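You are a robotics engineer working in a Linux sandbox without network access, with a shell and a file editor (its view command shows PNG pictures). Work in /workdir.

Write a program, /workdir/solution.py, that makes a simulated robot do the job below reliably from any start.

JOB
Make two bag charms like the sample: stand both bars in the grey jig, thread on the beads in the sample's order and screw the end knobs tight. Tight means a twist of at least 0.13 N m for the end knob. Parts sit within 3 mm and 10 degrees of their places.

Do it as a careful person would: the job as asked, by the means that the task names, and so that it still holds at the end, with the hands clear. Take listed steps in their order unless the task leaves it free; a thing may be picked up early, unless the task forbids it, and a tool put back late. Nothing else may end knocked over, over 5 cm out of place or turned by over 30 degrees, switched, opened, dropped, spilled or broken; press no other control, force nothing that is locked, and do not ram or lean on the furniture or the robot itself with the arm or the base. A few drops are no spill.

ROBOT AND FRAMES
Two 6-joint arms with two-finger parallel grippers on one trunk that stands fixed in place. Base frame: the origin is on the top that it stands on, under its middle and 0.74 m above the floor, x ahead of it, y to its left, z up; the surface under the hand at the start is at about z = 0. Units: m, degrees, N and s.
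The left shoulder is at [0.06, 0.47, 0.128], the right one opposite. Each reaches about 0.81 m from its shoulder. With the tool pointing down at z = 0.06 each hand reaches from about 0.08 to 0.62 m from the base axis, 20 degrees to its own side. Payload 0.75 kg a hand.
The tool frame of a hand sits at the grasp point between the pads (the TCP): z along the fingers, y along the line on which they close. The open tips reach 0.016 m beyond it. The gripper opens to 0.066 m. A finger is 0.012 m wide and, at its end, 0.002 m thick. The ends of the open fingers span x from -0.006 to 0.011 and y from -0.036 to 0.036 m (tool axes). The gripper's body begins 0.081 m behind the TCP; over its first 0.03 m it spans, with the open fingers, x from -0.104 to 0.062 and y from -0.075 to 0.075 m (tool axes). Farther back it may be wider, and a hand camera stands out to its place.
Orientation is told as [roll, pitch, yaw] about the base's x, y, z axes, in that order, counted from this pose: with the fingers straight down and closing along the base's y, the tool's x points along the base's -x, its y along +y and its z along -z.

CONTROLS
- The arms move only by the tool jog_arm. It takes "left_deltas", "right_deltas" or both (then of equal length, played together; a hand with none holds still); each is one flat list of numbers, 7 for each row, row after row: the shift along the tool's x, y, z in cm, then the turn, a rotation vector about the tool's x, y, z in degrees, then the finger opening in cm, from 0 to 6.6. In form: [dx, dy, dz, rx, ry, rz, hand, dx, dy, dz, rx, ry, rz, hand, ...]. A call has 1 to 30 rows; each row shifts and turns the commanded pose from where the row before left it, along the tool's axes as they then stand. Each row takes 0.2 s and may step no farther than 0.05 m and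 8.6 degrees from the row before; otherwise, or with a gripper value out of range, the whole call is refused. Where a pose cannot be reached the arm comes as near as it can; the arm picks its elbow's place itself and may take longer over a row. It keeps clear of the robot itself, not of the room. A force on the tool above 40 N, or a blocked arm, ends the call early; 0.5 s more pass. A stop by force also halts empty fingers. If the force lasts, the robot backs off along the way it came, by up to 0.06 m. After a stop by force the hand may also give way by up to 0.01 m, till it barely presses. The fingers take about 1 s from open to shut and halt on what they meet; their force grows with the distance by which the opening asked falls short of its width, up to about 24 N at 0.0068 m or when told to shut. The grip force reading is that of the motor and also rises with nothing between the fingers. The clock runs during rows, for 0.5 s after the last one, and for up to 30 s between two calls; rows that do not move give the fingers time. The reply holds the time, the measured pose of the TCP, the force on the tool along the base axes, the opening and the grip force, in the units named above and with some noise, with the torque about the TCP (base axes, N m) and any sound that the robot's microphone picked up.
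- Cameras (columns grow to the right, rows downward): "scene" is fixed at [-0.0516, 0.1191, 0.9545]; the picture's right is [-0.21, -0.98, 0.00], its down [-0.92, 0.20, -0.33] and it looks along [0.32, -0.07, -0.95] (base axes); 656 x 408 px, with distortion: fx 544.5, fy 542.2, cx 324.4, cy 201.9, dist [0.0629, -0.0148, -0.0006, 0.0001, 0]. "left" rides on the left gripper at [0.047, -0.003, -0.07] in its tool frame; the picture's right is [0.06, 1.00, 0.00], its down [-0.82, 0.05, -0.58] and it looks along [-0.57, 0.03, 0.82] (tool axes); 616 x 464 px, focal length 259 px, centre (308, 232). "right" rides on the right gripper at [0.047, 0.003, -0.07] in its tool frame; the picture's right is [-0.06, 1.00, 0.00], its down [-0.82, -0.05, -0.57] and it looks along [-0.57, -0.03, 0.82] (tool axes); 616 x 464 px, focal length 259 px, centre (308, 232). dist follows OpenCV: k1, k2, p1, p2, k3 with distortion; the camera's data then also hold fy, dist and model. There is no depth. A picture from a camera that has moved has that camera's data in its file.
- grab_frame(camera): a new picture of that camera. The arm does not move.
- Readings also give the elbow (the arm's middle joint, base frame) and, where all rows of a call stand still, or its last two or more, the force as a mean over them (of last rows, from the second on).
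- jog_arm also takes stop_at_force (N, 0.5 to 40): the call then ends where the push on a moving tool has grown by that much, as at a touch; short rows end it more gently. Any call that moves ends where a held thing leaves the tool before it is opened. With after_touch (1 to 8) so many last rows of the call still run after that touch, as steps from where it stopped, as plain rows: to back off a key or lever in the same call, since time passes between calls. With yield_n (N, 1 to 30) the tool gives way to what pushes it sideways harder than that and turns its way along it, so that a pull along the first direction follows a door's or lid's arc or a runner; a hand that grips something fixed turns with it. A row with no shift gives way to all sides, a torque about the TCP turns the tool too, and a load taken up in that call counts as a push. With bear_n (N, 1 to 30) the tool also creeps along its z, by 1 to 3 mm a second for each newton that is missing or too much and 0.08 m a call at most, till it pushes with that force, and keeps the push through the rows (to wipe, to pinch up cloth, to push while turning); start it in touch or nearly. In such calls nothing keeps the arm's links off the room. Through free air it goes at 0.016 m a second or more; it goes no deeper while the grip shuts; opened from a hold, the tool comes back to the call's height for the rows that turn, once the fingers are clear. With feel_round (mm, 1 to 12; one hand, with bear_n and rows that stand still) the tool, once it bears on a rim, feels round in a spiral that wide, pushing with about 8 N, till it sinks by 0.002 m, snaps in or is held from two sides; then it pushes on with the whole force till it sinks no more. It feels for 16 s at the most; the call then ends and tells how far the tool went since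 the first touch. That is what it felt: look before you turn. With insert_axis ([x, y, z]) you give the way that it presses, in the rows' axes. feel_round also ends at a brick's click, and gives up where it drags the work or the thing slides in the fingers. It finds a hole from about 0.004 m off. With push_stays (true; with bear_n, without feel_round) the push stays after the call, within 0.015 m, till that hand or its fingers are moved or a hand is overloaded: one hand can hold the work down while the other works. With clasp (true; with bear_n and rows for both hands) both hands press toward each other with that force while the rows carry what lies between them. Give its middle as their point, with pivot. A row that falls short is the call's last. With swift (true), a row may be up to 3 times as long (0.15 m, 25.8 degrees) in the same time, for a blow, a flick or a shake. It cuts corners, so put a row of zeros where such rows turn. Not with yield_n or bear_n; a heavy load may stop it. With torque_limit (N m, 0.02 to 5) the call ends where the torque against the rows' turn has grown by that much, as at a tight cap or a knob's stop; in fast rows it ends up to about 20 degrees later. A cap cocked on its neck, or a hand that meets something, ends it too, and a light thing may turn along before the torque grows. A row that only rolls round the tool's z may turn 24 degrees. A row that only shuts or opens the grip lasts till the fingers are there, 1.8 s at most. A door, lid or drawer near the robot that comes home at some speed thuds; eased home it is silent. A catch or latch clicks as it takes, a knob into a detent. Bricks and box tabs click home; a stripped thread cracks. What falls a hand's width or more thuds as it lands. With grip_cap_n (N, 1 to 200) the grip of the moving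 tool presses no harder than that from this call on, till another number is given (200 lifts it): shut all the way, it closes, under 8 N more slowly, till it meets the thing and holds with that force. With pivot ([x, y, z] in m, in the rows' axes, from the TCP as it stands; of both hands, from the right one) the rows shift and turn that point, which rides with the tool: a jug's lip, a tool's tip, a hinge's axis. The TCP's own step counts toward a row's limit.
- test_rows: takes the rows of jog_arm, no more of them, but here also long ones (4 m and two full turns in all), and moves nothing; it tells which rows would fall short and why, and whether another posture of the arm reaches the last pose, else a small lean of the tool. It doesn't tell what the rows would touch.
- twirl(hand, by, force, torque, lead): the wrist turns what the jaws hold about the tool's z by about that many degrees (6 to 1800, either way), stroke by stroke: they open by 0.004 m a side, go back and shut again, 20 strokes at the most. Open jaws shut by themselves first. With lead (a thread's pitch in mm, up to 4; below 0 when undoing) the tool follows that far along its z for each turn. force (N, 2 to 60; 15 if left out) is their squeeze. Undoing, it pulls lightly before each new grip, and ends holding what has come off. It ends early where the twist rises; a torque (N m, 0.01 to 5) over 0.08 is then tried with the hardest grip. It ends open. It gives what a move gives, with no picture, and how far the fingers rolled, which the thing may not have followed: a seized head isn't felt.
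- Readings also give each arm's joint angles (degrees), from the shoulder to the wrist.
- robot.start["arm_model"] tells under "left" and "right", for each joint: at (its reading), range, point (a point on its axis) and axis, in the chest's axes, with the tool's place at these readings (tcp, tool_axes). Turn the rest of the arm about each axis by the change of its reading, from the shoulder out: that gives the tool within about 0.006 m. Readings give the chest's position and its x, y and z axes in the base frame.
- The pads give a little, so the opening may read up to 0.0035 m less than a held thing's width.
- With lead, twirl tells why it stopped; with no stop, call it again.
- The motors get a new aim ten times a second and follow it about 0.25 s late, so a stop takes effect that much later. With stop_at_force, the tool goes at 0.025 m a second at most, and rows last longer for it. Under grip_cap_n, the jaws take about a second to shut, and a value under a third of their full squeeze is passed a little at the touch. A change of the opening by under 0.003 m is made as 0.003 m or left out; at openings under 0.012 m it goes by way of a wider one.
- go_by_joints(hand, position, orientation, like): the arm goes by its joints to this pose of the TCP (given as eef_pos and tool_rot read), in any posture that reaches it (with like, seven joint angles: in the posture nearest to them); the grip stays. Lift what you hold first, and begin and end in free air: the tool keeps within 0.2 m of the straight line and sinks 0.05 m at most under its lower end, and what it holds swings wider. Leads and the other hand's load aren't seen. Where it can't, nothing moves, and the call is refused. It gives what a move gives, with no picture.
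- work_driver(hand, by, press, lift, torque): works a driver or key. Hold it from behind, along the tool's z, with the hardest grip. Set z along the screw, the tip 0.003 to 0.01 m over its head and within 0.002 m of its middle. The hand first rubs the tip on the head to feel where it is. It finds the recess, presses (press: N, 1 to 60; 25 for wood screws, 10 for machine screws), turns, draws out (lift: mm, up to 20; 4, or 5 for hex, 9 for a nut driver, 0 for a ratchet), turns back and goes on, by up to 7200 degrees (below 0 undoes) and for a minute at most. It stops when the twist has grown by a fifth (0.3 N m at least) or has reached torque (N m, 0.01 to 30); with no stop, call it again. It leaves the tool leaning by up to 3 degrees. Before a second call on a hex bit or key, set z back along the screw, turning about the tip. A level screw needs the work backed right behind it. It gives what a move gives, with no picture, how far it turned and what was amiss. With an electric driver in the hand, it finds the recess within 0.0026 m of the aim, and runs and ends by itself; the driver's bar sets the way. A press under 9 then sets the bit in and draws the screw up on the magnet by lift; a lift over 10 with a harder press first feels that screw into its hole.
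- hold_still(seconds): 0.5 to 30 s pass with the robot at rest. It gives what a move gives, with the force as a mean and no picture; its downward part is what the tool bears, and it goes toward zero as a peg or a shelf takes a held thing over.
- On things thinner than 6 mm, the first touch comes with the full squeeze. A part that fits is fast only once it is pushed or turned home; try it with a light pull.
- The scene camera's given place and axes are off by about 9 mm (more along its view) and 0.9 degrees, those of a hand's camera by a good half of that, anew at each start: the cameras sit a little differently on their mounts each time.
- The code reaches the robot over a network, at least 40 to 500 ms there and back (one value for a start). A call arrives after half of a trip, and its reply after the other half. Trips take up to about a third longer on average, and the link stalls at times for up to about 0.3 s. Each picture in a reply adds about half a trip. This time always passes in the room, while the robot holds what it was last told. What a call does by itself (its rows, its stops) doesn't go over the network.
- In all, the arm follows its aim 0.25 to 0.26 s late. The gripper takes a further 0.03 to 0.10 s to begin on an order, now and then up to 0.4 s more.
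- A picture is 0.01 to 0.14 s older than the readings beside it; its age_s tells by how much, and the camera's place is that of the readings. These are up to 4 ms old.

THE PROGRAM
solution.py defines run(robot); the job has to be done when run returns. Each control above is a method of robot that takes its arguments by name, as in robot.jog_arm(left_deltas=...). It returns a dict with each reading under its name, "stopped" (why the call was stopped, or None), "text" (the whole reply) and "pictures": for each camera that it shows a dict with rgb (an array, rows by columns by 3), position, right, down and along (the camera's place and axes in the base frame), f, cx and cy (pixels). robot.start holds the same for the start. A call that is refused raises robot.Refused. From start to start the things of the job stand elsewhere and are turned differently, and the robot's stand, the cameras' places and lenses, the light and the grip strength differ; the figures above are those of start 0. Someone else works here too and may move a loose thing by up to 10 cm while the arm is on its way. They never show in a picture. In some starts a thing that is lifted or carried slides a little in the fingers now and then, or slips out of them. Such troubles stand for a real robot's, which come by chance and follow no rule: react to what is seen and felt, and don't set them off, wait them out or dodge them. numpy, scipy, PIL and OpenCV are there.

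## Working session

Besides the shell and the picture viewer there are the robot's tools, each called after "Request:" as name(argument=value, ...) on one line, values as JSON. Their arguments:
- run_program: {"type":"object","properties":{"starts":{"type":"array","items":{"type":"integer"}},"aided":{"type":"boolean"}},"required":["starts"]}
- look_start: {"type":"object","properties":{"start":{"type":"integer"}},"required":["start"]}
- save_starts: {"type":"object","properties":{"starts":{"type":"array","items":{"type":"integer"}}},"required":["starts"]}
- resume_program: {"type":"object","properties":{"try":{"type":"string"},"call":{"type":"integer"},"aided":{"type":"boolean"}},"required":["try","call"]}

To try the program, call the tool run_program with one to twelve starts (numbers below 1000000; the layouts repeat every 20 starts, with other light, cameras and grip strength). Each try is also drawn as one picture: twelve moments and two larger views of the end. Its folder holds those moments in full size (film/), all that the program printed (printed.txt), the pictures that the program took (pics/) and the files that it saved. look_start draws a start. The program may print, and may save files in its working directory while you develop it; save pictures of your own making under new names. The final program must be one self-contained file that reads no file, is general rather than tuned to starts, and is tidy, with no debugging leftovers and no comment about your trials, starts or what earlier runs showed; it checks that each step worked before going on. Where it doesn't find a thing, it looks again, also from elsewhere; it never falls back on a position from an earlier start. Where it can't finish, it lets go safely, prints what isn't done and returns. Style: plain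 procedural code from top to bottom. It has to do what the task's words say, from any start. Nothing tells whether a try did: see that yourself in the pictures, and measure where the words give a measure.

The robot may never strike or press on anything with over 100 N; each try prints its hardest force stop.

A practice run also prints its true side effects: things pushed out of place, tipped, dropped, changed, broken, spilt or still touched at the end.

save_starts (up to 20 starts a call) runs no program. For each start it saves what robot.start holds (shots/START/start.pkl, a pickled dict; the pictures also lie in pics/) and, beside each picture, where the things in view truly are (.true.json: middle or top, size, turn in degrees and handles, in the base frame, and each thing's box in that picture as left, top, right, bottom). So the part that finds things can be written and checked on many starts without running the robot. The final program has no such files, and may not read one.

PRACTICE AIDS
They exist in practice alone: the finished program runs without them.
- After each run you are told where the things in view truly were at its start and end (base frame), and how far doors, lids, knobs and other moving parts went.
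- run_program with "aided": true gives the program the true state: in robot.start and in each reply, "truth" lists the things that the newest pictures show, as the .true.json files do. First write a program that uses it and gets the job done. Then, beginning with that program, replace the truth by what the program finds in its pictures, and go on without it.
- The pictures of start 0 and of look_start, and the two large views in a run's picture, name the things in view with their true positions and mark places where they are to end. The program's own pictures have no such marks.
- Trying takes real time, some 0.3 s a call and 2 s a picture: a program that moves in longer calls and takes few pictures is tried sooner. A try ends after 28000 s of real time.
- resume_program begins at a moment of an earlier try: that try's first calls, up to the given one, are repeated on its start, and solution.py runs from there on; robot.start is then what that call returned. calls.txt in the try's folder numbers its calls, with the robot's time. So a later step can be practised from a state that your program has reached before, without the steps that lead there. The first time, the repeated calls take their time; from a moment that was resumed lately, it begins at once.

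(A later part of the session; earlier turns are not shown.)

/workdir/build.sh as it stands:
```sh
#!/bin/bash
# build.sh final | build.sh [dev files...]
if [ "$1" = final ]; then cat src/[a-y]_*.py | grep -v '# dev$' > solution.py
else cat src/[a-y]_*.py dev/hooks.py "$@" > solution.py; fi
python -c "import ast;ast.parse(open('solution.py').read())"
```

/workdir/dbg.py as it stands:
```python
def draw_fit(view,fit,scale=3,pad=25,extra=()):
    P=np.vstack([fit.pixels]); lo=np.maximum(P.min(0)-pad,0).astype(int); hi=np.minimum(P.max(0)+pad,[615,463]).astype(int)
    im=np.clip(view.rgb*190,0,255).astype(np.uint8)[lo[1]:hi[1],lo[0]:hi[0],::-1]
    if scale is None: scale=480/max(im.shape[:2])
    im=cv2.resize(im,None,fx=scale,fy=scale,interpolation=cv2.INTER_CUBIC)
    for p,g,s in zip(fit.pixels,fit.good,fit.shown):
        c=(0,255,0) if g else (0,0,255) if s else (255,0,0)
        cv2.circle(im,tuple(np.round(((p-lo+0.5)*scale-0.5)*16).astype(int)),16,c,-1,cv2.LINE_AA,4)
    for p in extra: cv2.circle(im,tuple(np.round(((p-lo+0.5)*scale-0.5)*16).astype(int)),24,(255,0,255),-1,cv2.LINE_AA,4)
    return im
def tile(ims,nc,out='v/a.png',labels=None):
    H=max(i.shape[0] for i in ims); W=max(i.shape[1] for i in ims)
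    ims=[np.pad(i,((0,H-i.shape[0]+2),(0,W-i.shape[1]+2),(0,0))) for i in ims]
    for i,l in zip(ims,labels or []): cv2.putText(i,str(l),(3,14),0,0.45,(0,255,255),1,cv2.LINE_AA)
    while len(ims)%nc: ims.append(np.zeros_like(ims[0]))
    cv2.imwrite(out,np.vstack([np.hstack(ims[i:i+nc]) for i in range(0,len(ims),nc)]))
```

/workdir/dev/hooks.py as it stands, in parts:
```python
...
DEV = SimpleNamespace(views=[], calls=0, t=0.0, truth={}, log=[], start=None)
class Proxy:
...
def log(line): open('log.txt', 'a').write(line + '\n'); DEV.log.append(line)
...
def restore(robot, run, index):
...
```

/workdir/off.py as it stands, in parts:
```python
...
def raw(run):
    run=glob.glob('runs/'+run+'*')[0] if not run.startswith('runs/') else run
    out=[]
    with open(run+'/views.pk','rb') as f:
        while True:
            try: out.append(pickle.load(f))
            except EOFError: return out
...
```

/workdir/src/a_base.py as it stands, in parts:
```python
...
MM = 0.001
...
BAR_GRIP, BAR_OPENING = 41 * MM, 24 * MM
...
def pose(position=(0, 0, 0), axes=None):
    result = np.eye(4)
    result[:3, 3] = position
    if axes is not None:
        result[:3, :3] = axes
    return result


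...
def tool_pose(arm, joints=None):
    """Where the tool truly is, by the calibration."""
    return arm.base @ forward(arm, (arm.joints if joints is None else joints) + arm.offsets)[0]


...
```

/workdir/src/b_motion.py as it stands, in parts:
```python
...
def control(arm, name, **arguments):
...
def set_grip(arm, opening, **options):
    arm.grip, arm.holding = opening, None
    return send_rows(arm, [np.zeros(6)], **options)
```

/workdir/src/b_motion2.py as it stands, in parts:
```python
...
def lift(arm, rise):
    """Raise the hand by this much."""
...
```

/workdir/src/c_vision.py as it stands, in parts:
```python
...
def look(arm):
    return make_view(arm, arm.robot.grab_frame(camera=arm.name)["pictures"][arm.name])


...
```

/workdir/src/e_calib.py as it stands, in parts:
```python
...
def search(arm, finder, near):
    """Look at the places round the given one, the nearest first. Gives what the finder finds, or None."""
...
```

Request:
run_program(starts=[64,71,72,73,74,75,76,77,78,79,80,81])

```text
start 64: the program ran to its end; ended at 953 s after 678 calls; force stops 0; side effects: none; picture: runs/057_start64/film.png
truly, at the start (base frame, m): beading jig middle [0.187, -0.056, 0.012], turned -33.0 degrees; charm bar middle [0.338, -0.198, 0.055], turned -63.0 degrees; teal bead middle [0.277, 0.157, 0.011], turned 90.0 degrees; white bead middle [0.277, 0.071, 0.009], turned 90.0 degrees; pink bead middle [0.185, 0.157, 0.012], turned 90.0 degrees; yellow bead middle [0.185, 0.071, 0.009], turned 90.0 degrees; blue bead middle [0.185, 0.114, 0.011], turned 90.0 degrees; charm bar middle [0.361, -0.243, 0.055], turned -63.0 degrees; teal bead middle [0.231, 0.2, 0.011], turned 90.0 degrees; white bead middle [0.231, 0.114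, 0.009], turned 90.0 degrees; pink bead middle [0.231, 0.071, 0.012], turned 90.0 degrees; yellow bead middle [0.185, 0.2, 0.009], turned 90.0 degrees; blue bead middle [0.277, 0.114, 0.011], turned 90.0 degrees; end knob middle [0.325, -0.111, 0.008], turned 163.0 degrees; end knob middle [0.189, -0.261, 0.008], turned -113.0 degrees; sample charm middle [0.436, -0.052, 0.075], turned -99.0 degrees
truly, at the end (base frame, m): beading jig middle [0.187, -0.056, 0.012], turned -33.0 degrees; charm bar middle [0.158, -0.037, 0.057], turned -36.0 degrees; teal bead middle [0.158, -0.037, 0.04], turned 65.0 degrees; white bead middle [0.217, -0.076, 0.052], turned 125.0 degrees; pink bead middle [0.216, -0.076, 0.065], turned 72.0 degrees; yellow bead middle [0.158, -0.037, 0.078], turned 44.0 degrees; blue bead middle [0.217, -0.076, 0.089], turned 62.0 degrees; charm bar middle [0.216, -0.075, 0.057], turned -36.0 degrees; teal bead middle [0.216, -0.076, 0.04], turned 97.0 degrees; white bead middle [0.158, -0.037, 0.052], turned 91.0 degrees; pink bead middle [0.158, -0.037, 0.065], turned 41.0 degrees; yellow bead middle [0.217, -0.076, 0.078], turned 73.0 degrees; blue bead middle [0.157, -0.037, 0.089], turned 61.0 degrees; end knob middle [0.158, -0.037, 0.104], turned 96.0 degrees; end knob middle [0.216, -0.075, 0.104], turned -132.0 degrees; rack side middle [0.312, -0.455, 0.085], turned -90.0 degrees
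Charm 1 is done.
Charm 2 is done.
0 events; ['turned 2311 [11, 13, 17, 20, 12, 19]', 'turned 2296 [22, 13, 25, 15, 19]']

start 71: the program ran to its end; ended at 1103 s after 702 calls; force stops 0; side effects: none; picture: runs/057_start71/film.png
truly, at the start (base frame, m): beading jig middle [0.233, 0.047, 0.012], turned -34.0 degrees; charm bar middle [0.215, -0.09, 0.055], turned -74.0 degrees; teal bead middle [0.331, 0.303, 0.011], turned 80.0 degrees; white bead middle [0.316, 0.218, 0.009], turned 80.0 degrees; pink bead middle [0.241, 0.319, 0.012], turned 80.0 degrees; yellow bead middle [0.226, 0.235, 0.009], turned 80.0 degrees; blue bead middle [0.233, 0.277, 0.011], turned 80.0 degrees; charm bar middle [0.228, -0.138, 0.055], turned -74.0 degrees; teal bead middle [0.294, 0.354, 0.011], turned 80.0 degrees; white bead middle [0.279, 0.269, 0.009], turned 80.0 degrees; pink bead middle [0.271, 0.227, 0.012], turned 80.0 degrees; yellow bead middle [0.248, 0.362, 0.009], turned 80.0 degrees; blue bead middle [0.324, 0.261, 0.011], turned 80.0 degrees; end knob middle [0.362, 0.05, 0.008], turned 63.0 degrees; end knob middle [0.299, -0.194, 0.008], turned 66.0 degrees; rack side middle [0.312, -0.425, 0.085], turned -90.0 degrees
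truly, at the end (base frame, m): beading jig middle [0.233, 0.047, 0.012], turned -34.0 degrees; teal bead middle [0.262, 0.028, 0.04], turned 88.0 degrees; white bead middle [0.262, 0.028, 0.052], turned 47.0 degrees; pink bead middle [0.204, 0.067, 0.065], turned 102.0 degrees; yellow bead middle [0.262, 0.027, 0.078], turned 72.0 degrees; blue bead middle [0.204, 0.067, 0.089], turned 46.0 degrees; charm bar middle [0.204, 0.066, 0.057], turned -36.0 degrees; teal bead middle [0.203, 0.067, 0.04], turned 17.0 degrees; white bead middle [0.204, 0.067, 0.052], turned 56.0 degrees; pink bead middle [0.261, 0.027, 0.065], turned 71.0 degrees; yellow bead middle [0.203, 0.066, 0.078], turned 23.0 degrees; blue bead middle [0.262, 0.027, 0.089], turned 47.0 degrees; end knob middle [0.262, 0.027, 0.104], turned 10.0 degrees; end knob middle [0.204, 0.066, 0.104], turned -111.0 degrees; rack side middle [0.312, -0.425, 0.085], turned -90.0 degrees; rack side middle [0.312, -0.355, 0.085], turned -90.0 degrees
Charm 1 is done.
Charm 2 is done.
0 events; ['turned 2321 [16, 13, 6, 14, 11, 21]', 'turned 2296 [8, 16, 11, 10, 13]']

start 72: the program ran to its end; ended at 866 s after 680 calls; force stops 0; side effects: none; picture: runs/057_start72/film.png
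truly, at the start (base frame, m): beading jig middle [0.159, -0.142, 0.012], turned -95.0 degrees; charm bar middle [0.302, -0.057, 0.055], turned -73.0 degrees; teal bead middle [0.247, 0.191, 0.011], turned 72.0 degrees; white bead middle [0.221, 0.109, 0.009], turned 72.0 degrees; pink bead middle [0.159, 0.219, 0.012], turned 72.0 degrees; yellow bead middle [0.133, 0.137, 0.009], turned 72.0 degrees; blue bead middle [0.146, 0.178, 0.011], turned 72.0 degrees; charm bar middle [0.317, -0.105, 0.055], turned -73.0 degrees; teal bead middle [0.216, 0.246, 0.011], turned 72.0 degrees; white bead middle [0.19, 0.164, 0.009], turned 72.0 degrees; pink bead middle [0.177, 0.123, 0.012], turned 72.0 degrees; yellow bead middle [0.172, 0.26, 0.009], turned 72.0 degrees; blue bead middle [0.234, 0.15, 0.011], turned 72.0 degrees; end knob middle [0.247, -0.172, 0.008], turned 104.0 degrees; end knob middle [0.2, -0.29, 0.008], turned 171.0 degrees; bar holder middle [0.309, -0.081, 0.011], turned -73.0 degrees
truly, at the end (base frame, m): beading jig middle [0.159, -0.142, 0.012], turned -95.0 degrees; charm bar middle [0.162, -0.107, 0.057], turned -96.0 degrees; teal bead middle [0.161, -0.107, 0.04], turned 112.0 degrees; white bead middle [0.155, -0.177, 0.052], turned 120.0 degrees; pink bead middle [0.163, -0.107, 0.065], turned 62.0 degrees; yellow bead middle [0.155, -0.177, 0.078], turned 113.0 degrees; blue bead middle [0.156, -0.177, 0.089], turned 47.0 degrees; charm bar middle [0.156, -0.177, 0.057], turned -98.0 degrees; teal bead middle [0.155, -0.177, 0.04], turned 94.0 degrees; white bead middle [0.161, -0.106, 0.052], turned 56.0 degrees; pink bead middle [0.155, -0.177, 0.065], turned 115.0 degrees; yellow bead middle [0.162, -0.107, 0.078], turned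 50.0 degrees; blue bead middle [0.162, -0.107, 0.089], turned 48.0 degrees; end knob middle [0.156, -0.177, 0.104], turned 93.0 degrees; end knob middle [0.162, -0.107, 0.104], turned 43.0 degrees; rack side middle [0.312, -0.455, 0.085], turned -90.0 degrees
Charm 1 is done.
Charm 2 is done.
[225 274s v67]   held SLID 0.62 c1.00 s0.83 w 15.3 [ 6.1   0.   14.84]
1 events; ['turned 2288 [16, 13, 21, 12, 16]', 'turned 2291 [16, 12, 15, 10, 18]']

start 73: the program ran to its end; ended at 785 s after 688 calls; force stops 0; side effects: none; picture: runs/057_start73/film.png
truly, at the start (base frame, m): beading jig middle [0.245, -0.017, 0.012], turned 177.0 degrees; charm bar middle [0.351, -0.183, 0.055], turned -66.0 degrees; teal bead middle [0.289, 0.223, 0.011], turned 127.0 degrees; white bead middle [0.341, 0.154, 0.009], turned 127.0 degrees; pink bead middle [0.215, 0.168, 0.012], turned 127.0 degrees; yellow bead middle [0.267, 0.099, 0.009], turned 127.0 degrees; blue bead middle [0.241, 0.133, 0.011], turned 127.0 degrees; charm bar middle [0.372, -0.228, 0.055], turned -66.0 degrees; teal bead middle [0.226, 0.23, 0.011], turned 127.0 degrees; white bead middle [0.278, 0.161, 0.009], turned 127.0 degrees; pink bead middle [0.304, 0.127, 0.012], turned 127.0 degrees; yellow bead middle [0.189, 0.202, 0.009], turned 127.0 degrees; blue bead middle [0.315, 0.189, 0.011], turned 127.0 degrees; end knob middle [0.161, -0.094, 0.008], turned 157.0 degrees; end knob middle [0.261, -0.288, 0.008], turned 169.0 degrees; sample charm middle [0.395, -0.066, 0.075], turned -119.0 degrees
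truly, at the end (base frame, m): beading jig middle [0.245, -0.017, 0.012], turned 177.0 degrees; charm bar middle [0.21, -0.015, 0.057], turned -6.0 degrees; teal bead middle [0.211, -0.015, 0.04], turned 86.0 degrees; white bead middle [0.211, -0.015, 0.052], turned 97.0 degrees; pink bead middle [0.21, -0.014, 0.065], turned 135.0 degrees; yellow bead middle [0.211, -0.015, 0.078], turned 67.0 degrees; blue bead middle [0.21, -0.014, 0.089], turned 111.0 degrees; charm bar middle [0.28, -0.019, 0.057], turned -4.0 degrees; teal bead middle [0.28, -0.019, 0.04], turned 131.0 degrees; white bead middle [0.28, -0.019, 0.052], turned 125.0 degrees; pink bead middle [0.28, -0.019, 0.065], turned 170.0 degrees; yellow bead middle [0.28, -0.02, 0.078], turned 139.0 degrees; blue bead middle [0.28, -0.019, 0.089], turned 105.0 degrees; end knob middle [0.28, -0.019, 0.104], turned -10.0 degrees; end knob middle [0.21, -0.015, 0.104], turned -172.0 degrees; rack side middle [0.312, -0.455, 0.085], turned -90.0 degrees
Charm 1 is done.
Charm 2 is done.
0 events; ['turned 2278 [10, 11, 12, 6, 15]', 'turned 2320 [8, 16, 17, 12, 6, 16]']

start 74: the program ran to its end; ended at 873 s after 683 calls; force stops 0; side effects: none; picture: runs/057_start74/film.png
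truly, at the start (base frame, m): beading jig middle [0.168, -0.04, 0.012], turned -30.0 degrees; charm bar middle [0.224, -0.158, 0.055], turned -57.0 degrees; teal bead middle [0.46, 0.189, 0.011], turned 85.0 degrees; white bead middle [0.452, 0.104, 0.009], turned 85.0 degrees; pink bead middle [0.368, 0.198, 0.012], turned 85.0 degrees; yellow bead middle [0.36, 0.112, 0.009], turned 85.0 degrees; blue bead middle [0.364, 0.155, 0.011], turned 85.0 degrees; charm bar middle [0.251, -0.2, 0.055], turned -57.0 degrees; teal bead middle [0.418, 0.236, 0.011], turned 85.0 degrees; white bead middle [0.41, 0.151, 0.009], turned 85.0 degrees; pink bead middle [0.406, 0.108, 0.012], turned 85.0 degrees; yellow bead middle [0.372, 0.24, 0.009], turned 85.0 degrees; blue bead middle [0.456, 0.146, 0.011], turned 85.0 degrees; end knob middle [0.383, -0.103, 0.008], turned 164.0 degrees; end knob middle [0.306, -0.315, 0.008], turned 171.0 degrees; sample charm middle [0.469, -0.054, 0.075], turned -124.0 degrees
truly, at the end (base frame, m): beading jig middle [0.168, -0.04, 0.012], turned -30.0 degrees; charm bar middle [0.138, -0.022, 0.057], turned 147.0 degrees; teal bead middle [0.137, -0.022, 0.04], turned 48.0 degrees; white bead middle [0.198, -0.057, 0.052], turned 71.0 degrees; pink bead middle [0.198, -0.058, 0.065], turned 68.0 degrees; yellow bead middle [0.138, -0.022, 0.078], turned 55.0 degrees; blue bead middle [0.138, -0.022, 0.089], turned 46.0 degrees; charm bar middle [0.198, -0.057, 0.057], turned -32.0 degrees; teal bead middle [0.198, -0.058, 0.04], turned 84.0 degrees; white bead middle [0.138, -0.023, 0.052], turned 50.0 degrees; pink bead middle [0.138, -0.022, 0.065], turned 46.0 degrees; yellow bead middle [0.198, -0.058, 0.078], turned 36.0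 degrees; blue bead middle [0.198, -0.058, 0.089], turned 60.0 degrees; end knob middle [0.198, -0.057, 0.104], turned -14.0 degrees; end knob middle [0.138, -0.022, 0.104], turned -62.0 degrees; rack side middle [0.312, -0.455, 0.085], turned -90.0 degrees
Charm 1 is done.
Charm 2 is done.
0 events; ['turned 2288 [16, 14, 14, 4, 13]', 'turned 2302 [13, 17, 14, 18, 18]']

start 75: the program ran to its end; ended at 861 s after 693 calls; force stops 0; side effects: none; picture: runs/057_start75/film.png
truly, at the start (base frame, m): beading jig middle [0.206, -0.055, 0.012], turned -160.0 degrees; charm bar middle [0.175, -0.171, 0.055], turned -122.0 degrees; teal bead middle [0.246, 0.179, 0.011], turned 117.0 degrees; white bead middle [0.285, 0.102, 0.009], turned 117.0 degrees; pink bead middle [0.164, 0.137, 0.012], turned 117.0 degrees; yellow bead middle [0.203, 0.061, 0.009], turned 117.0 degrees; blue bead middle [0.183, 0.099, 0.011], turned 117.0 degrees; charm bar middle [0.148, -0.213, 0.055], turned -122.0 degrees; teal bead middle [0.185, 0.197, 0.011], turned 117.0 degrees; white bead middle [0.224, 0.12, 0.009], turned 117.0 degrees; pink bead middle [0.244, 0.082, 0.012], turned 117.0 degrees; yellow bead middle [0.144, 0.176, 0.009], turned 117.0 degrees; blue bead middle [0.265, 0.141, 0.011], turned 117.0 degrees; end knob middle [0.246, -0.198, 0.008], turned -50.0 degrees; end knob middle [0.326, -0.271, 0.008], turned 51.0 degrees; sample charm middle [0.402, -0.021, 0.075], turned -126.0 degrees
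truly, at the end (base frame, m): beading jig middle [0.206, -0.055, 0.012], turned -160.0 degrees; charm bar middle [0.239, -0.043, 0.057], turned -162.0 degrees; teal bead middle [0.238, -0.042, 0.04], turned 93.0 degrees; white bead middle [0.239, -0.043, 0.052], turned 91.0 degrees; pink bead middle [0.239, -0.043, 0.065], turned 94.0 degrees; yellow bead middle [0.239, -0.043, 0.078], turned -97.0 degrees; blue bead middle [0.239, -0.043, 0.089], turned 113.0 degrees; charm bar middle [0.173, -0.067, 0.057], turned -161.0 degrees; teal bead middle [0.173, -0.067, 0.04], turned 112.0 degrees; white bead middle [0.173, -0.066, 0.052], turned 174.0 degrees; pink bead middle [0.173, -0.066, 0.065], turned 38.0 degrees; yellow bead middle [0.173, -0.066, 0.078], turned 166.0 degrees; blue bead middle [0.173, -0.066, 0.089], turned 136.0 degrees; end knob middle [0.173, -0.067, 0.104], turned -48.0 degrees; end knob middle [0.239, -0.043, 0.104], turned 162.0 degrees; rack side middle [0.312, -0.455, 0.085], turned -90.0 degrees
Charm 1 is done.
Charm 2 is done.
[273 322s v72] MISSED teal
[556 668s v112] MISSED knob
[567 678s v113] MISSED knob
3 events; ['turned 2283 [15, 5, 11, 12, 16]', 'turned 2297 [3, 11, 13, 11, 18]']

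start 76: the program ran to its end; ended at 932 s after 675 calls; force stops 0; side effects: none; picture: runs/057_start76/film.png
truly, at the start (base frame, m): beading jig middle [0.165, -0.053, 0.012], turned 26.0 degrees; charm bar middle [0.148, -0.155, 0.055], turned -101.0 degrees; teal bead middle [0.248, 0.149, 0.011], turned 58.0 degrees; white bead middle [0.203, 0.076, 0.009], turned 58.0 degrees; pink bead middle [0.17, 0.197, 0.012], turned 58.0 degrees; yellow bead middle [0.125, 0.125, 0.009], turned 58.0 degrees; blue bead middle [0.148, 0.161, 0.011], turned 58.0 degrees; charm bar middle [0.139, -0.204, 0.055], turned -101.0 degrees; teal bead middle [0.232, 0.209, 0.011], turned 58.0 degrees; white bead middle [0.187, 0.137, 0.009], turned 58.0 degrees; pink bead middle [0.164, 0.1, 0.012], turned 58.0 degrees; yellow bead middle [0.193, 0.234, 0.009], turned 58.0 degrees; blue bead middle [0.226, 0.112, 0.011], turned 58.0 degrees; end knob middle [0.247, -0.292, 0.008], turned -86.0 degrees; sample charm middle [0.409, -0.093, 0.075], turned -59.0 degrees; purple bead middle [0.271, 0.185, 0.011], turned 58.0 degrees
truly, at the end (base frame, m): beading jig middle [0.165, -0.053, 0.012], turned 26.0 degrees; charm bar middle [0.197, -0.038, 0.057], turned -154.0 degrees; teal bead middle [0.196, -0.037, 0.04], turned 85.0 degrees; white bead middle [0.196, -0.038, 0.052], turned 152.0 degrees; pink bead middle [0.197, -0.038, 0.065], turned 89.0 degrees; yellow bead middle [0.134, -0.069, 0.078], turned 42.0 degrees; blue bead middle [0.133, -0.068, 0.089], turned 56.0 degrees; charm bar middle [0.134, -0.068, 0.057], turned -157.0 degrees; teal bead middle [0.134, -0.067, 0.04], turned 92.0 degrees; white bead middle [0.134, -0.068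, 0.052], turned 73.0 degrees; pink bead middle [0.134, -0.069, 0.065], turned 33.0 degrees; yellow bead middle [0.197, -0.038, 0.078], turned 42.0 degrees; blue bead middle [0.197, -0.038, 0.089], turned 41.0 degrees; end knob middle [0.134, -0.068, 0.104], turned 35.0 degrees; end knob middle [0.197, -0.038, 0.104], turned -139.0 degrees; rack side middle [0.262, -0.455, 0.085], turned -90.0 degrees
Charm 1 is done.
Charm 2 is done.
[154 228s v47]   held SLID 0.82 c1.00 s0.69 w 15.4 [-0.97  0.   13.26]
[349 440s v90]   held SLID 0.82 c0.99 s0.74 w 16.4 [ 0.7   0.   14.02]
[525 702s v106] NOT PICKED knob
3 events; ['turned 2284 [9, 17, 18, 21, 14]', 'turned 2336 [23, 2, -2, 10, 17, 12, 15]']

start 77: the program ran to its end; ended at 1091 s after 683 calls; force stops 0; side effects: none; picture: runs/057_start77/film.png
truly, at the start (base frame, m): beading jig middle [0.201, -0.018, 0.012], turned -175.0 degrees; charm bar middle [0.275, -0.114, 0.055], turned -73.0 degrees; teal bead middle [0.357, 0.29, 0.011], turned 113.0 degrees; white bead middle [0.391, 0.211, 0.009], turned 113.0 degrees; pink bead middle [0.272, 0.253, 0.012], turned 113.0 degrees; yellow bead middle [0.306, 0.174, 0.009], turned 113.0 degrees; blue bead middle [0.289, 0.214, 0.011], turned 113.0 degrees; charm bar middle [0.29, -0.161, 0.055], turned -73.0 degrees; teal bead middle [0.298, 0.311, 0.011], turned 113.0 degrees; white bead middle [0.332, 0.232, 0.009], turned 113.0 degrees; pink bead middle [0.349, 0.192, 0.012], turned 113.0 degrees; yellow bead middle [0.255, 0.293, 0.009], turned 113.0 degrees; blue bead middle [0.374, 0.25, 0.011], turned 113.0 degrees; end knob middle [0.383, -0.102, 0.008], turned 97.0 degrees; end knob middle [0.211, -0.131, 0.008], turned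 79.0 degrees; rack side middle [0.312, -0.475, 0.085], turned -90.0 degrees
truly, at the end (base frame, m): beading jig middle [0.201, -0.018, 0.012], turned -175.0 degrees; charm bar middle [0.236, -0.015, 0.057], turned -177.0 degrees; teal bead middle [0.166, -0.022, 0.04], turned 66.0 degrees; white bead middle [0.166, -0.022, 0.052], turned 76.0 degrees; pink bead middle [0.166, -0.021, 0.065], turned 84.0 degrees; yellow bead middle [0.166, -0.022, 0.078], turned 116.0 degrees; blue bead middle [0.236, -0.014, 0.089], turned 83.0 degrees; charm bar middle [0.166, -0.021, 0.057], turned -177.0 degrees; teal bead middle [0.236, -0.014, 0.04], turned 98.0 degrees; white bead middle [0.236, -0.015, 0.052], turned 98.0 degrees; pink bead middle [0.236, -0.014, 0.065], turned 96.0 degrees; yellow bead middle [0.236, -0.015, 0.078], turned 75.0 degrees; blue bead middle [0.166, -0.022, 0.089], turned 45.0 degrees; end knob middle [0.236, -0.015, 0.104], turned -162.0 degrees; end knob middle [0.166, -0.021, 0.104], turned 97.0 degrees; rack side middle [0.312, -0.405, 0.085], turned -90.0 degrees
Charm 1 is done.
Charm 2 is done.
[426 626s v105] MISSED knob
1 events; ['turned 2303 [19, 16, 21, 17, 13]', 'turned 2302 [15, 17, 12, 22, 14]']

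start 78: the program ran to its end; ended at 947 s after 680 calls; force stops 0; side effects: none; picture: runs/057_start78/film.png
truly, at the start (base frame, m): beading jig middle [0.291, -0.018, 0.012], turned -105.0 degrees; charm bar middle [0.308, -0.186, 0.055], turned -78.0 degrees; teal bead middle [0.27, 0.211, 0.011], turned 67.0 degrees; white bead middle [0.237, 0.131, 0.009], turned 67.0 degrees; pink bead middle [0.185, 0.246, 0.012], turned 67.0 degrees; yellow bead middle [0.152, 0.167, 0.009], turned 67.0 degrees; blue bead middle [0.169, 0.206, 0.011], turned 67.0 degrees; charm bar middle [0.319, -0.235, 0.055], turned -78.0 degrees; teal bead middle [0.244, 0.268, 0.011], turned 67.0 degrees; white bead middle [0.211, 0.189, 0.009], turned 67.0 degrees; pink bead middle [0.194, 0.149, 0.012], turned 67.0 degrees; yellow bead middle [0.202, 0.286, 0.009], turned 67.0 degrees; blue bead middle [0.253, 0.171, 0.011], turned 67.0 degrees; end knob middle [0.173, -0.094, 0.008], turned -87.0 degrees; sample charm middle [0.424, -0.033, 0.075], turned -72.0 degrees; bar holder middle [0.314, -0.21, 0.011], turned -78.0 degrees
truly, at the end (base frame, m): beading jig middle [0.291, -0.018, 0.012], turned -105.0 degrees; charm bar middle [0.3, 0.016, 0.057], turned -107.0 degrees; teal bead middle [0.3, 0.017, 0.04], turned 75.0 degrees; white bead middle [0.282, -0.052, 0.052], turned 125.0 degrees; pink bead middle [0.282, -0.052, 0.065], turned 73.0 degrees; yellow bead middle [0.3, 0.017, 0.078], turned 85.0 degrees; blue bead middle [0.282, -0.052, 0.089], turned 57.0 degrees; charm bar middle [0.282, -0.052, 0.057], turned -107.0 degrees; teal bead middle [0.282, -0.051, 0.04], turned 89.0 degrees; white bead middle [0.3, 0.017, 0.052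], turned 56.0 degrees; pink bead middle [0.3, 0.017, 0.065], turned 148.0 degrees; yellow bead middle [0.282, -0.052, 0.078], turned 46.0 degrees; blue bead middle [0.3, 0.017, 0.089], turned 53.0 degrees; end knob middle [0.3, 0.016, 0.104], turned -160.0 degrees; end knob middle [0.282, -0.052, 0.104], turned -94.0 degrees; rack side middle [0.262, -0.455, 0.085], turned -90.0 degrees
Charm 1 is done.
Charm 2 is done.
[177 276s v52] NOT PICKED pink
[365 485s v94] MISSED yellow
[555 747s v113]   held SLID 0.40 c0.90 s0.73 w 13.8 [ 1.57  0.   10.97
3 events; ['turned 2323 [16, 17, 13, 21, 9, 14]', 'turned 2302 [13, 19, 15, 21, 16]']

start 79: the program ran to its end; ended at 907 s after 751 calls; force stops 0; side effects: none; picture: runs/057_start79/film.png
truly, at the start (base frame, m): beading jig middle [0.237, -0.041, 0.012], turned 122.0 degrees; charm bar middle [0.246, -0.213, 0.055], turned -98.0 degrees; teal bead middle [0.245, 0.196, 0.011], turned 88.0 degrees; white bead middle [0.242, 0.11, 0.009], turned 88.0 degrees; pink bead middle [0.153, 0.199, 0.012], turned 88.0 degrees; yellow bead middle [0.15, 0.113, 0.009], turned 88.0 degrees; blue bead middle [0.152, 0.156, 0.011], turned 88.0 degrees; charm bar middle [0.239, -0.263, 0.055], turned -98.0 degrees; teal bead middle [0.2, 0.24, 0.011], turned 88.0 degrees; white bead middle [0.198, 0.154, 0.009], turned 88.0 degrees; pink bead middle [0.196, 0.111, 0.012], turned 88.0 degrees; yellow bead middle [0.154, 0.242, 0.009], turned 88.0 degrees; blue bead middle [0.244, 0.153, 0.011], turned 88.0 degrees; end knob middle [0.288, -0.15, 0.008], turned -26.0 degrees; end knob middle [0.327, -0.283, 0.008], turned -123.0 degrees; sample charm middle [0.454, -0.013, 0.075], turned -98.0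 degrees
truly, at the end (base frame, m): beading jig middle [0.237, -0.041, 0.012], turned 122.0 degrees; charm bar middle [0.219, -0.011, 0.057], turned -61.0 degrees; teal bead middle [0.219, -0.011, 0.04], turned 77.0 degrees; white bead middle [0.256, -0.071, 0.052], turned 132.0 degrees; pink bead middle [0.219, -0.011, 0.065], turned 137.0 degrees; yellow bead middle [0.255, -0.07, 0.078], turned 94.0 degrees; blue bead middle [0.255, -0.071, 0.089], turned 101.0 degrees; charm bar middle [0.255, -0.07, 0.057], turned -61.0 degrees; teal bead middle [0.255, -0.071, 0.04], turned 87.0 degrees; white bead middle [0.219, -0.011, 0.052], turned 81.0 degrees; pink bead middle [0.255, -0.07, 0.065], turned 139.0 degrees; yellow bead middle [0.219, -0.011, 0.078], turned 77.0 degrees; blue bead middle [0.219, -0.01, 0.089], turned 69.0 degrees; end knob middle [0.255, -0.07, 0.104], turned 71.0 degrees; end knob middle [0.219, -0.011, 0.104], turned 156.0 degrees; rack side middle [0.312, -0.455, 0.085], turned -90.0 degrees
Trying again, as the fingers have not closed on a bar.
Trying again, as the fingers have not closed on a bar.
Trying again, as the fingers have not closed on a bar.
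Charm 1 is done.
Charm 2 is done.
[67 120s v29] TROUBLE move_bar the fingers have not closed on a bar [ 
[77 129s v31] TROUBLE move_bar the fingers have not closed on a bar [ 
[87 138s v33] TROUBLE move_bar the fingers have not closed on a bar [ 
[311 353s v80] MISSED teal
[436 468s v105] MISSED blue
5 events; ['turned 2304 [11, 12, 14, 5, 17]', 'turned 2371 [7, 15, 14, 10, 5, 10, 11, 15]']

start 80: the program ran to its end; ended at 915 s after 731 calls; force stops 0; side effects: none; picture: runs/057_start80/film.png
truly, at the start (base frame, m): beading jig middle [0.217, -0.044, 0.012], turned 161.0 degrees; charm bar middle [0.18, -0.156, 0.055], turned -86.0 degrees; teal bead middle [0.38, 0.209, 0.011], turned 89.0 degrees; white bead middle [0.379, 0.123, 0.009], turned 89.0 degrees; pink bead middle [0.288, 0.211, 0.012], turned 89.0 degrees; yellow bead middle [0.287, 0.125, 0.009], turned 89.0 degrees; blue bead middle [0.288, 0.168, 0.011], turned 89.0 degrees; charm bar middle [0.184, -0.206, 0.055], turned -86.0 degrees; teal bead middle [0.335, 0.253, 0.011], turned 89.0 degrees; white bead middle [0.334, 0.167, 0.009], turned 89.0 degrees; pink bead middle [0.333, 0.124, 0.012], turned 89.0 degrees; yellow bead middle [0.289, 0.254, 0.009], turned 89.0 degrees; blue bead middle [0.38, 0.166, 0.011], turned 89.0 degrees; end knob middle [0.334, -0.214, 0.008], turned 105.0 degrees; end knob middle [0.402, -0.241, 0.008], turned 149.0 degrees; sample charm middle [0.431, -0.127, 0.075], turned -122.0 degrees
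truly, at the end (base frame, m): beading jig middle [0.217, -0.044, 0.012], turned 161.0 degrees; charm bar middle [0.25, -0.055, 0.057], turned 159.0 degrees; teal bead middle [0.183, -0.033, 0.04], turned 58.0 degrees; white bead middle [0.251, -0.055, 0.052], turned 121.0 degrees; pink bead middle [0.25, -0.056, 0.065], turned 66.0 degrees; yellow bead middle [0.183, -0.033, 0.078], turned 61.0 degrees; blue bead middle [0.25, -0.056, 0.089], turned 62.0 degrees; charm bar middle [0.184, -0.032, 0.057], turned 158.0 degrees; teal bead middle [0.25, -0.055, 0.04], turned 83.0 degrees; white bead middle [0.183, -0.032, 0.052], turned 100.0 degrees; pink bead middle [0.184, -0.033, 0.065], turned 49.0 degrees; yellow bead middle [0.25, -0.056, 0.078], turned 66.0 degrees; blue bead middle [0.184, -0.033, 0.089], turned 43.0 degrees; end knob middle [0.184, -0.032, 0.104], turned 41.0 degrees; end knob middle [0.25, -0.055, 0.104], turned -98.0 degrees; rack side middle [0.312, -0.455, 0.085], turned -90.0 degrees
Charm 1 is done.
Charm 2 is done.
0 events; ['turned 2369 [8, 15, 17, 10, 12, 6, 9, 20]', 'turned 2261 [4, 7, 0]', 'turned 2414 [14, 10, 12, 9, 15]']

start 81: the program ran to its end; ended at 899 s after 735 calls; force stops 0; side effects: none; picture: runs/057_start81/film.png
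truly, at the start (base frame, m): beading jig middle [0.311, -0.051, 0.012], turned 178.0 degrees; charm bar middle [0.219, -0.149, 0.055], turned -65.0 degrees; teal bead middle [0.263, 0.232, 0.011], turned 97.0 degrees; white bead middle [0.273, 0.146, 0.009], turned 97.0 degrees; pink bead middle [0.172, 0.221, 0.012], turned 97.0 degrees; yellow bead middle [0.182, 0.136, 0.009], turned 97.0 degrees; blue bead middle [0.177, 0.179, 0.011], turned 97.0 degrees; charm bar middle [0.24, -0.195, 0.055], turned -65.0 degrees; teal bead middle [0.213, 0.269, 0.011], turned 97.0 degrees; white bead middle [0.223, 0.184, 0.009], turned 97.0 degrees; pink bead middle [0.228, 0.141, 0.012], turned 97.0 degrees; yellow bead middle [0.167, 0.264, 0.009], turned 97.0 degrees; blue bead middle [0.268, 0.189, 0.011], turned 97.0 degrees; end knob middle [0.213, -0.08, 0.008], turned 91.0 degrees; end knob middle [0.373, -0.252, 0.008], turned -156.0 degrees; sample charm middle [0.455, -0.118, 0.075], turned -85.0 degrees
truly, at the end (base frame, m): beading jig middle [0.311, -0.051, 0.012], turned 178.0 degrees; charm bar middle [0.346, -0.052, 0.057], turned 176.0 degrees; teal bead middle [0.276, -0.049, 0.04], turned 86.0 degrees; white bead middle [0.346, -0.053, 0.052], turned 133.0 degrees; pink bead middle [0.345, -0.052, 0.065], turned 64.0 degrees; yellow bead middle [0.276, -0.049, 0.078], turned 91.0 degrees; blue bead middle [0.346, -0.053, 0.089], turned 81.0 degrees; charm bar middle [0.276, -0.05, 0.057], turned 177.0 degrees; teal bead middle [0.346, -0.053, 0.04], turned 99.0 degrees; white bead middle [0.277, -0.05, 0.052], turned 82.0 degrees; pink bead middle [0.276, -0.049, 0.065], turned 52.0 degrees; yellow bead middle [0.346, -0.053, 0.078], turned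 93.0 degrees; blue bead middle [0.276, -0.05, 0.089], turned 70.0 degrees; end knob middle [0.276, -0.05, 0.104], turned 123.0 degrees; end knob middle [0.346, -0.052, 0.104], turned -145.0 degrees; rack side middle [0.312, -0.455, 0.085], turned -90.0 degrees
Charm 1 is done.
Charm 2 is done.
0 events; ['turned 2325 [12, 12, 15, 15, 8, 15]', 'turned 2444 [14, 13, 16, 12, 9, 7, 8]', 'turned 2590 [11, 10, 20, 16, 18]']
```

```bash
cd /workdir; sed -n 6,44p runs/057_start79/log.txt | cut -c1-150; grep -h "bar shut" runs/05[67]_*/log.txt | awk '{print $NF}' | sort -n | uniq -c; grep -rn "grip_width" runs/057_start79/calls.txt | head -2; sed -n 64,70p runs/057_start79/calls.txt | cut -c1-400
```

```text
[59 110s v27] BAR PLAN cost 0.3 height 41 turn 0 lean 0
[61 115s v28] holder 0.97 [ 0.27 -0.26 -0.99  0.    0.03  0.04] True
[63 116s v29] holder 0.96 [-0.31 -0.27  0.43  0.    0.02  0.01] True
[65 118s v29] bar grasp miss out/side/up [-1.05 -0.04 -0.83] rot [ 0.3  0.  -0. ] Fz 3.9 w 24.6
[67 120s v29] bar shut miss out/side/up [-1.64  0.81 -1.27] rot [ 0.   0.4 -0. ] Fz -0.76 w 0.9
[67 120s v29] TROUBLE move_bar the fingers have not closed on a bar [ 248.45 -212.07   61.17]
[69 123s v29] BAR PLAN cost 0.3 height 41 turn 0 lean 0
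[71 124s v30] holder 0.97 [ 0.08  0.32 -0.28 -0.    0.04  0.1 ] True
[73 125s v31] holder 0.98 [ 0.21 -0.01  0.26  0.    0.03  0.03] True
[75 127s v31] bar grasp miss out/side/up [-0.63  0.46 -0.46] rot [ 0.1 -0.3 -0.1] Fz 3.6 w 23.7
[77 129s v31] bar shut miss out/side/up [-1.57 -0.11 -0.63] rot [0.2 0.1 0. ] Fz -1.24 w 1.2
[77 129s v31] TROUBLE move_bar the fingers have not closed on a bar [ 249.05 -211.78   61.79]
[79 132s v31] BAR PLAN cost 0.3 height 41 turn 0 lean 0
[81 133s v32] holder 1.00 [ 0.46 -0.34 -0.33  0.    0.03 -0.03] True
[83 135s v33] holder 0.98 [-0.3  -0.25  0.51 -0.    0.03 -0.01] True
[85 136s v33] bar grasp miss out/side/up [ 0.1  -0.42 -1.19] rot [0.1 0.  0.1] Fz 4.0 w 24.2
[87 138s v33] bar shut miss out/side/up [-1.51 -0.4  -1.64] rot [ 0.   0.4 -0.1] Fz -1.64 w 1.2
[87 138s v33] TROUBLE move_bar the fingers have not closed on a bar [ 249.96 -211.67   60.96]
[89 141s v33] BAR PLAN cost 0.3 height 41 turn 0 lean 0
[91 142s v34] holder 0.97 [ 0.86 -0.78 -0.57  0.    0.04 -0.25] True
[93 144s v35] holder 0.96 [-0.24 -0.32  0.47  0.01  0.04  0.05] True
[95 145s v35] bar grasp miss out/side/up [-0.2  -0.02 -1.11] rot [-0.1  0.2  0.1] Fz 5.2 w 24.2
[97 148s v35] bar shut miss out/side/up [-0.48 -0.41 -2.48] rot [ 0.  0. -0.] Fz -0.7 w 2.3
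[102 152s v36]   jig 0.91 n64 [-0.52 -0.5   0.35 -0.   -0.03  0.13]
[105 154s v37]   jig 0.86 n49 [-0.19  0.13 -0.29 -0.01 -0.03 -0.06]
[110 159s v37]  in miss out/side/up [ 1.   -0.32  1.58] rot [ 0.3 -0.1 -0.1] Fz 1.4 w 2.3
[112 160s v37] bar in miss out/side/up [-0.11 -0.62 -0.67] rot [0.1 0.2 0.1] Fz 10.1 w 2.3
[117 164s v38]   jig 0.90 n64 [ 0.36  0.11  0.23 -0.   -0.03 -0.03]
[117 164s v38] BAR PLAN cost 0.3 height 41 turn 0 lean 0
[119 168s v39] holder 1.00 [-1.48 -0.11  0.1   0.   -0.09 -0.86] True
[121 169s v40] holder 1.00 [-0.05 -0.25  0.33 -0.01 -0.13 -0.05] True
[124 172s v40] bar grasp miss out/side/up [-0.16  0.15 -0.13] rot [ 0.1 -0.  -0.3] Fz -1.9 w 24.4
[126 174s v40] bar shut miss out/side/up [-0.    0.48  0.08] rot [ 0.1 -0.1 -0.3] Fz -0.72 w 2.3
[131 179s v41]   jig 0.86 n61 [ 0.04 -0.22  0.26 -0.01 -0.03 -0.15]
[134 180s v42]   jig 0.74 n49 [-0.54  0.2  -0.26 -0.   -0.03  0.31]
[139 185s v42]  in miss out/side/up [ 0.44 -0.38  1.01] rot [ 0.1 -0.  -0.1] Fz 3.3 w 2.3
[141 187s v42] bar in miss out/side/up [-0.36  0.75 -0.26] rot [ 0.3 -0.2  0.1] Fz 3.9 w 2.3
[146 191s v43]   jig 0.83 n64 [ 0.22 -0.02  0.28  0.02  0.08 -0.18]
[146 191s v43]   chose cost 1.32 room 12 {'yaw': -86, 'lean': 12}
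      1 0.9
      2 1.2
     13 2.2
     15 2.3
     18 2.4
      2 2.5
64 117.1 s jog_arm
65 118.0 s jog_arm
66 118.8 s jog_arm
67 120.0 s jog_arm
68 121.3 s jog_arm
69 122.7 s jog_arm
70 123.9 s jog_arm
```

```bash
cd /workdir && cat > dev/e20.py <<'EOF'
def run(robot):
    robot = Proxy(robot); job = restore(robot, '057_start79', 29); arm = job.right
    def w(tag): print(tag, 'w %.2f' % (arm.width / MM), 'F', DEV.reply['right_grip_force'], 't', DEV.reply['time_s'], tool_pose(arm)[:3, 3] / MM)
    for n in range(3):
        set_grip(arm, 0); w('shut')
        for _ in range(3): control(arm, 'hold_still', seconds=0.5); w('  hold')
        look(arm)
        if n == 2: break
        set_grip(arm, BAR_OPENING); w('open')
    lift(arm, 0.05); w('lifted'); look(arm)
EOF
./build.sh dev/e20.py
```

```text
(no output)
```

Request:
resume_program(try="057_start79", call=66)

```text
start 79: the program ran to its end; ended at 137 s after 19 calls; force stops 0; side effects: bc bar0 is still touched; picture: runs/058_start79/film.png
truly, at the start (base frame, m): beading jig middle [0.237, -0.041, 0.012], turned 122.0 degrees; charm bar middle [0.246, -0.213, 0.055], turned -98.0 degrees; teal bead middle [0.245, 0.196, 0.011], turned 88.0 degrees; white bead middle [0.242, 0.11, 0.009], turned 88.0 degrees; pink bead middle [0.153, 0.199, 0.012], turned 88.0 degrees; yellow bead middle [0.15, 0.113, 0.009], turned 88.0 degrees; blue bead middle [0.152, 0.156, 0.011], turned 88.0 degrees; charm bar middle [0.239, -0.263, 0.055], turned -98.0 degrees; teal bead middle [0.2, 0.24, 0.011], turned 88.0 degrees; white bead middle [0.198, 0.154, 0.009], turned 88.0 degrees; pink bead middle [0.196, 0.111, 0.012], turned 88.0 degrees; yellow bead middle [0.154, 0.242, 0.009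], turned 88.0 degrees; blue bead middle [0.244, 0.153, 0.011], turned 88.0 degrees; end knob middle [0.288, -0.15, 0.008], turned -26.0 degrees; end knob middle [0.327, -0.283, 0.008], turned -123.0 degrees; sample charm middle [0.454, -0.013, 0.075], turned -98.0 degrees
truly, at the end (base frame, m): beading jig middle [0.237, -0.041, 0.012], turned 122.0 degrees; charm bar middle [0.249, -0.208, 0.11], turned -93.0 degrees; teal bead middle [0.245, 0.196, 0.011], turned 88.0 degrees; white bead middle [0.242, 0.11, 0.009], turned 88.0 degrees; pink bead middle [0.153, 0.199, 0.012], turned 88.0 degrees; yellow bead middle [0.15, 0.113, 0.009], turned 88.0 degrees; blue bead middle [0.152, 0.156, 0.011], turned 88.0 degrees; charm bar middle [0.24, -0.261, 0.055], turned -97.0 degrees; teal bead middle [0.2, 0.24, 0.011], turned 88.0 degrees; white bead middle [0.198, 0.154, 0.009], turned 88.0 degrees; pink bead middle [0.196, 0.111, 0.012], turned 88.0 degrees; yellow bead middle [0.154, 0.242, 0.009], turned 88.0 degrees; blue bead middle [0.244, 0.153, 0.011], turned 88.0 degrees; end knob middle [0.288, -0.15, 0.008], turned -26.0 degrees; end knob middle [0.327, -0.283, 0.008], turned -123.0 degrees; bar holder middle [0.243, -0.236, 0.011], turned -97.0 degrees
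shut w 0.90 F 32.7 t 120.0 [ 248.44 -212.07   61.47]
  hold w 0.70 F 32.6 t 121.2 [ 248.55 -211.87   61.68]
  hold w 0.70 F 31.9 t 122.3 [ 248.55 -211.77   61.78]
  hold w 0.70 F 32.2 t 123.4 [ 248.65 -211.67   61.88]
open w 23.70 F 0.0 t 124.9 [ 248.73 -211.47   61.98]
shut w 1.20 F 32.6 t 126.2 [ 248.76 -211.36   62.2 ]
  hold w 1.20 F 33.3 t 127.3 [ 248.84 -211.27   62.29]
  hold w 1.20 F 32.9 t 128.4 [ 248.74 -211.17   62.19]
  hold w 1.20 F 33.3 t 129.6 [ 248.84 -211.17   62.29]
open w 24.20 F 0.1 t 131.2 [ 248.84 -211.07   62.29]
shut w 1.20 F 34.0 t 132.5 [ 248.94 -210.97   62.39]
  hold w 1.20 F 32.8 t 133.6 [ 249.04 -210.97   62.39]
  hold w 1.20 F 33.2 t 134.7 [ 249.05 -210.87   62.41]
  hold w 1.20 F 32.7 t 135.8 [ 249.15 -210.87   62.51]
lifted w 1.20 F 33.6 t 137.1 [ 251.2  -209.44  116.48]
```

```bash
cd /workdir && cat > dev/e20.py <<'EOF'
def run(robot):
    robot = Proxy(robot); job = restore(robot, '057_start79', 29); arm = job.right
    lift(arm, 0.08)
    for n in range(3):
        set_grip(arm, 0); W = [arm.width / MM]
        for _ in range(6): control(arm, 'hold_still', seconds=0.5); W.append(arm.width / MM)
        print(W); set_grip(arm, BAR_OPENING)
EOF
./build.sh dev/e20.py
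```

```text
(no output)
```

Request:
resume_program(try="057_start79", call=66)

```text
start 79: the program ran to its end; ended at 148 s after 25 calls; force stops 0; side effects: none; picture: runs/059_start79/film.png
truly, at the start (base frame, m): beading jig middle [0.237, -0.041, 0.012], turned 122.0 degrees; charm bar middle [0.246, -0.213, 0.055], turned -98.0 degrees; teal bead middle [0.245, 0.196, 0.011], turned 88.0 degrees; white bead middle [0.242, 0.11, 0.009], turned 88.0 degrees; pink bead middle [0.153, 0.199, 0.012], turned 88.0 degrees; yellow bead middle [0.15, 0.113, 0.009], turned 88.0 degrees; blue bead middle [0.152, 0.156, 0.011], turned 88.0 degrees; charm bar middle [0.239, -0.263, 0.055], turned -98.0 degrees; teal bead middle [0.2, 0.24, 0.011], turned 88.0 degrees; white bead middle [0.198, 0.154, 0.009], turned 88.0 degrees; pink bead middle [0.196, 0.111, 0.012], turned 88.0 degrees; yellow bead middle [0.154, 0.242, 0.009], turned 88.0 degrees; blue bead middle [0.244, 0.153, 0.011], turned 88.0 degrees; end knob middle [0.288, -0.15, 0.008], turned -26.0 degrees; end knob middle [0.327, -0.283, 0.008], turned -123.0 degrees; sample charm middle [0.454, -0.013, 0.075], turned -98.0 degrees
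truly, at the end (base frame, m): beading jig middle [0.237, -0.041, 0.012], turned 122.0 degrees; charm bar middle [0.246, -0.213, 0.055], turned -98.0 degrees; teal bead middle [0.245, 0.196, 0.011], turned 88.0 degrees; white bead middle [0.242, 0.11, 0.009], turned 88.0 degrees; pink bead middle [0.153, 0.199, 0.012], turned 88.0 degrees; yellow bead middle [0.15, 0.113, 0.009], turned 88.0 degrees; blue bead middle [0.152, 0.156, 0.011], turned 88.0 degrees; charm bar middle [0.239, -0.263, 0.055], turned -98.0 degrees; teal bead middle [0.2, 0.24, 0.011], turned 88.0 degrees; white bead middle [0.198, 0.154, 0.009], turned 88.0 degrees; pink bead middle [0.196, 0.111, 0.012], turned 88.0 degrees; yellow bead middle [0.154, 0.242, 0.009], turned 88.0 degrees; blue bead middle [0.244, 0.153, 0.011], turned 88.0 degrees; end knob middle [0.288, -0.15, 0.008], turned -26.0 degrees; end knob middle [0.327, -0.283, 0.008], turned -123.0 degrees; bar holder middle [0.242, -0.238, 0.011], turned -98.0 degrees
[0.0, 0.0, 0.0, 0.0, 0.0, 0.0, 0.0]
[0.0, 0.0, 0.0, 0.0, 0.0, 0.0, 0.0]
[0.0, 0.0, 0.0, 0.0, 0.0, 0.0, 0.0]
```

```bash
cd /workdir && cat > t63.py <<'EOF'
import sys; sys.argv=['x']; exec(open('off.py').read().split("if __name__")[0])
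import re
for f in sorted(glob.glob('runs/0[345]*/log.txt')):
    L=[l for l in open(f) if 'NOT PICKED' in l]
    if not L: continue
    R=raw(f[:-8])
    for l in L:
        v=int(re.search(r' v(\d+)',l).group(1)); kind=l.split()[-1]
        if v+1>=len(R) or not R[v].get('job'): continue
        a=[(np.round(t.pose[:3,3]/MM).astype(int).tolist(),round(t.height/MM)) for t in R[v]['job']['loose'] if t.kind==kind]
        w=next((k for k in range(v+1,len(R)) if R[k]['tag'].endswith('pick_up')),len(R)-1)
        b=[(np.round(t.pose[:3,3]/MM).astype(int).tolist(),round(t.height/MM)) for t in R[w]['job']['loose'] if t.kind==kind]
        print(f[5:16],v,kind,a,'->',b)
EOF
timeout 550 python t63.py
```

```text
038_start34 84 pink [([406, 106, 12], 12)] -> [([451, 194, 12], 12)]
039_start39 88 pink [([152, 202, 12], 12)] -> [([190, 139, 12], 12)]
039_start40 98 knob [([333, -210, 8], 8), ([401, -237, 8], 8)] -> [([341, -115, 8], 8), ([401, -237, 8], 8)]
049_start52 88 yellow [([125, 139, 9], 9)] -> [([187, 155, 9], 9)]
049_start54 120 knob [([156, -156, 13], 8)] -> [([144, -141, 8], 8)]
049_start54 139 knob [([209, -4, 10], 8)] -> [([205, 3, 8], 8)]
049_start54 147 knob [([203, 12, 15], 8)] -> [([203, 21, 8], 8)]
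049_start54 151 knob [([203, 21, 8], 8)] -> [([203, 21, 8], 8)]
049_start54 155 knob [([203, 21, 8], 8)] -> [([284, 15, 8], 8), ([202, 21, 8], 8)]
049_start54 167 knob [([284, 15, 8], 8), ([202, 21, 8], 8)] -> [([203, 22, 8], 8)]
049_start54 175 knob [([203, 22, 8], 8)] -> [([199, 21, 8], 8)]
049_start54 186 knob [([202, 21, 12], 8)] -> [([204, 18, 8], 8)]
049_start54 188 knob [([204, 18, 8], 8)] -> [([204, 20, 8], 8)]
049_start54 194 knob [([204, 20, 8], 8)] -> [([204, 20, 8], 8)]
049_start54 200 knob [([204, 20, 8], 8)] -> [([204, 20, 8], 8)]
049_start54 206 knob [([204, 20, 8], 8)] -> [([204, 19, 8], 8)]
049_start56 108 knob [([244, -291, 8], 8), ([258, -753, 8], 8), ([257, -681, 8], 8), ([194, -753, 8], 8)] -> [([413, -943, 8], 8), ([244, -291, 8], 8)]
049_start56 110 knob [([413, -943, 8], 8), ([244, -291, 8], 8)] -> [([412, -1012, 8], 8), ([412, -942, 8], 8), ([244, -291, 8], 8)]
049_start56 112 knob [([412, -1012, 8], 8), ([412, -942, 8], 8), ([244, -291, 8], 8)] -> [([412, -1011, 8], 8), ([411, -941, 8], 8), ([244, -291, 8], 8)]
049_start56 114 knob [([412, -1011, 8], 8), ([411, -941, 8], 8), ([244, -291, 8], 8)] -> [([412, -1012, 8], 8), ([412, -942, 8], 8), ([244, -291, 8], 8)]
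049_start56 116 knob [([412, -1012, 8], 8), ([412, -942, 8], 8), ([244, -291, 8], 8)] -> [([412, -1013, 8], 8), ([412, -943, 8], 8), ([244, -291, 8], 8)]
049_start56 118 knob [([412, -1013, 8], 8), ([412, -943, 8], 8), ([244, -291, 8], 8)] -> [([412, -1013, 8], 8), ([244, -291, 8], 8)]
049_start56 121 knob [([416, -1011, 12], 8), ([244, -291, 8], 8)] -> [([533, -904, 8], 8), ([244, -291, 8], 8)]
049_start56 123 knob [([533, -904, 8], 8), ([244, -291, 8], 8)] -> [([244, -291, 8], 8)]
055_start56 110 knob [([244, -290, 8], 8)] -> [([173, -265, 8], 8)]
055_start60 113 knob [([400, -237, 8], 8)] -> [([347, -257, 8], 8)]
055_start61 39 teal [([261, 233, 11], 11), ([211, 271, 11], 11)] -> [([261, 232, 11], 11), ([237, 255, 11], 11)]
056_start64 56 pink [([230, 69, 12], 12), ([184, 156, 12], 12)] -> [([230, 69, 12], 12), ([225, 202, 12], 12)]
056_start66 57 yellow [([333, 73, 9], 9), ([366, 199, 9], 9)] -> [([364, 72, 9], 9), ([366, 198, 9], 9)]
056_start67 89 yellow [([296, 283, 9], 9)] -> [([359, 284, 9], 9)]
056_start69 53 pink [([349, 96, 12], 12), ([292, 177, 12], 12)] -> [([349, 96, 12], 12), ([334, 224, 12], 12)]
057_start76 106 knob [([245, -290, 8], 8)] -> [([310, -306, 8], 8)]
057_start78 52 pink [([194, 153, 12], 12), ([183, 251, 12], 12)] -> [([224, 161, 12], 12), ([183, 251, 12], 12)]
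```

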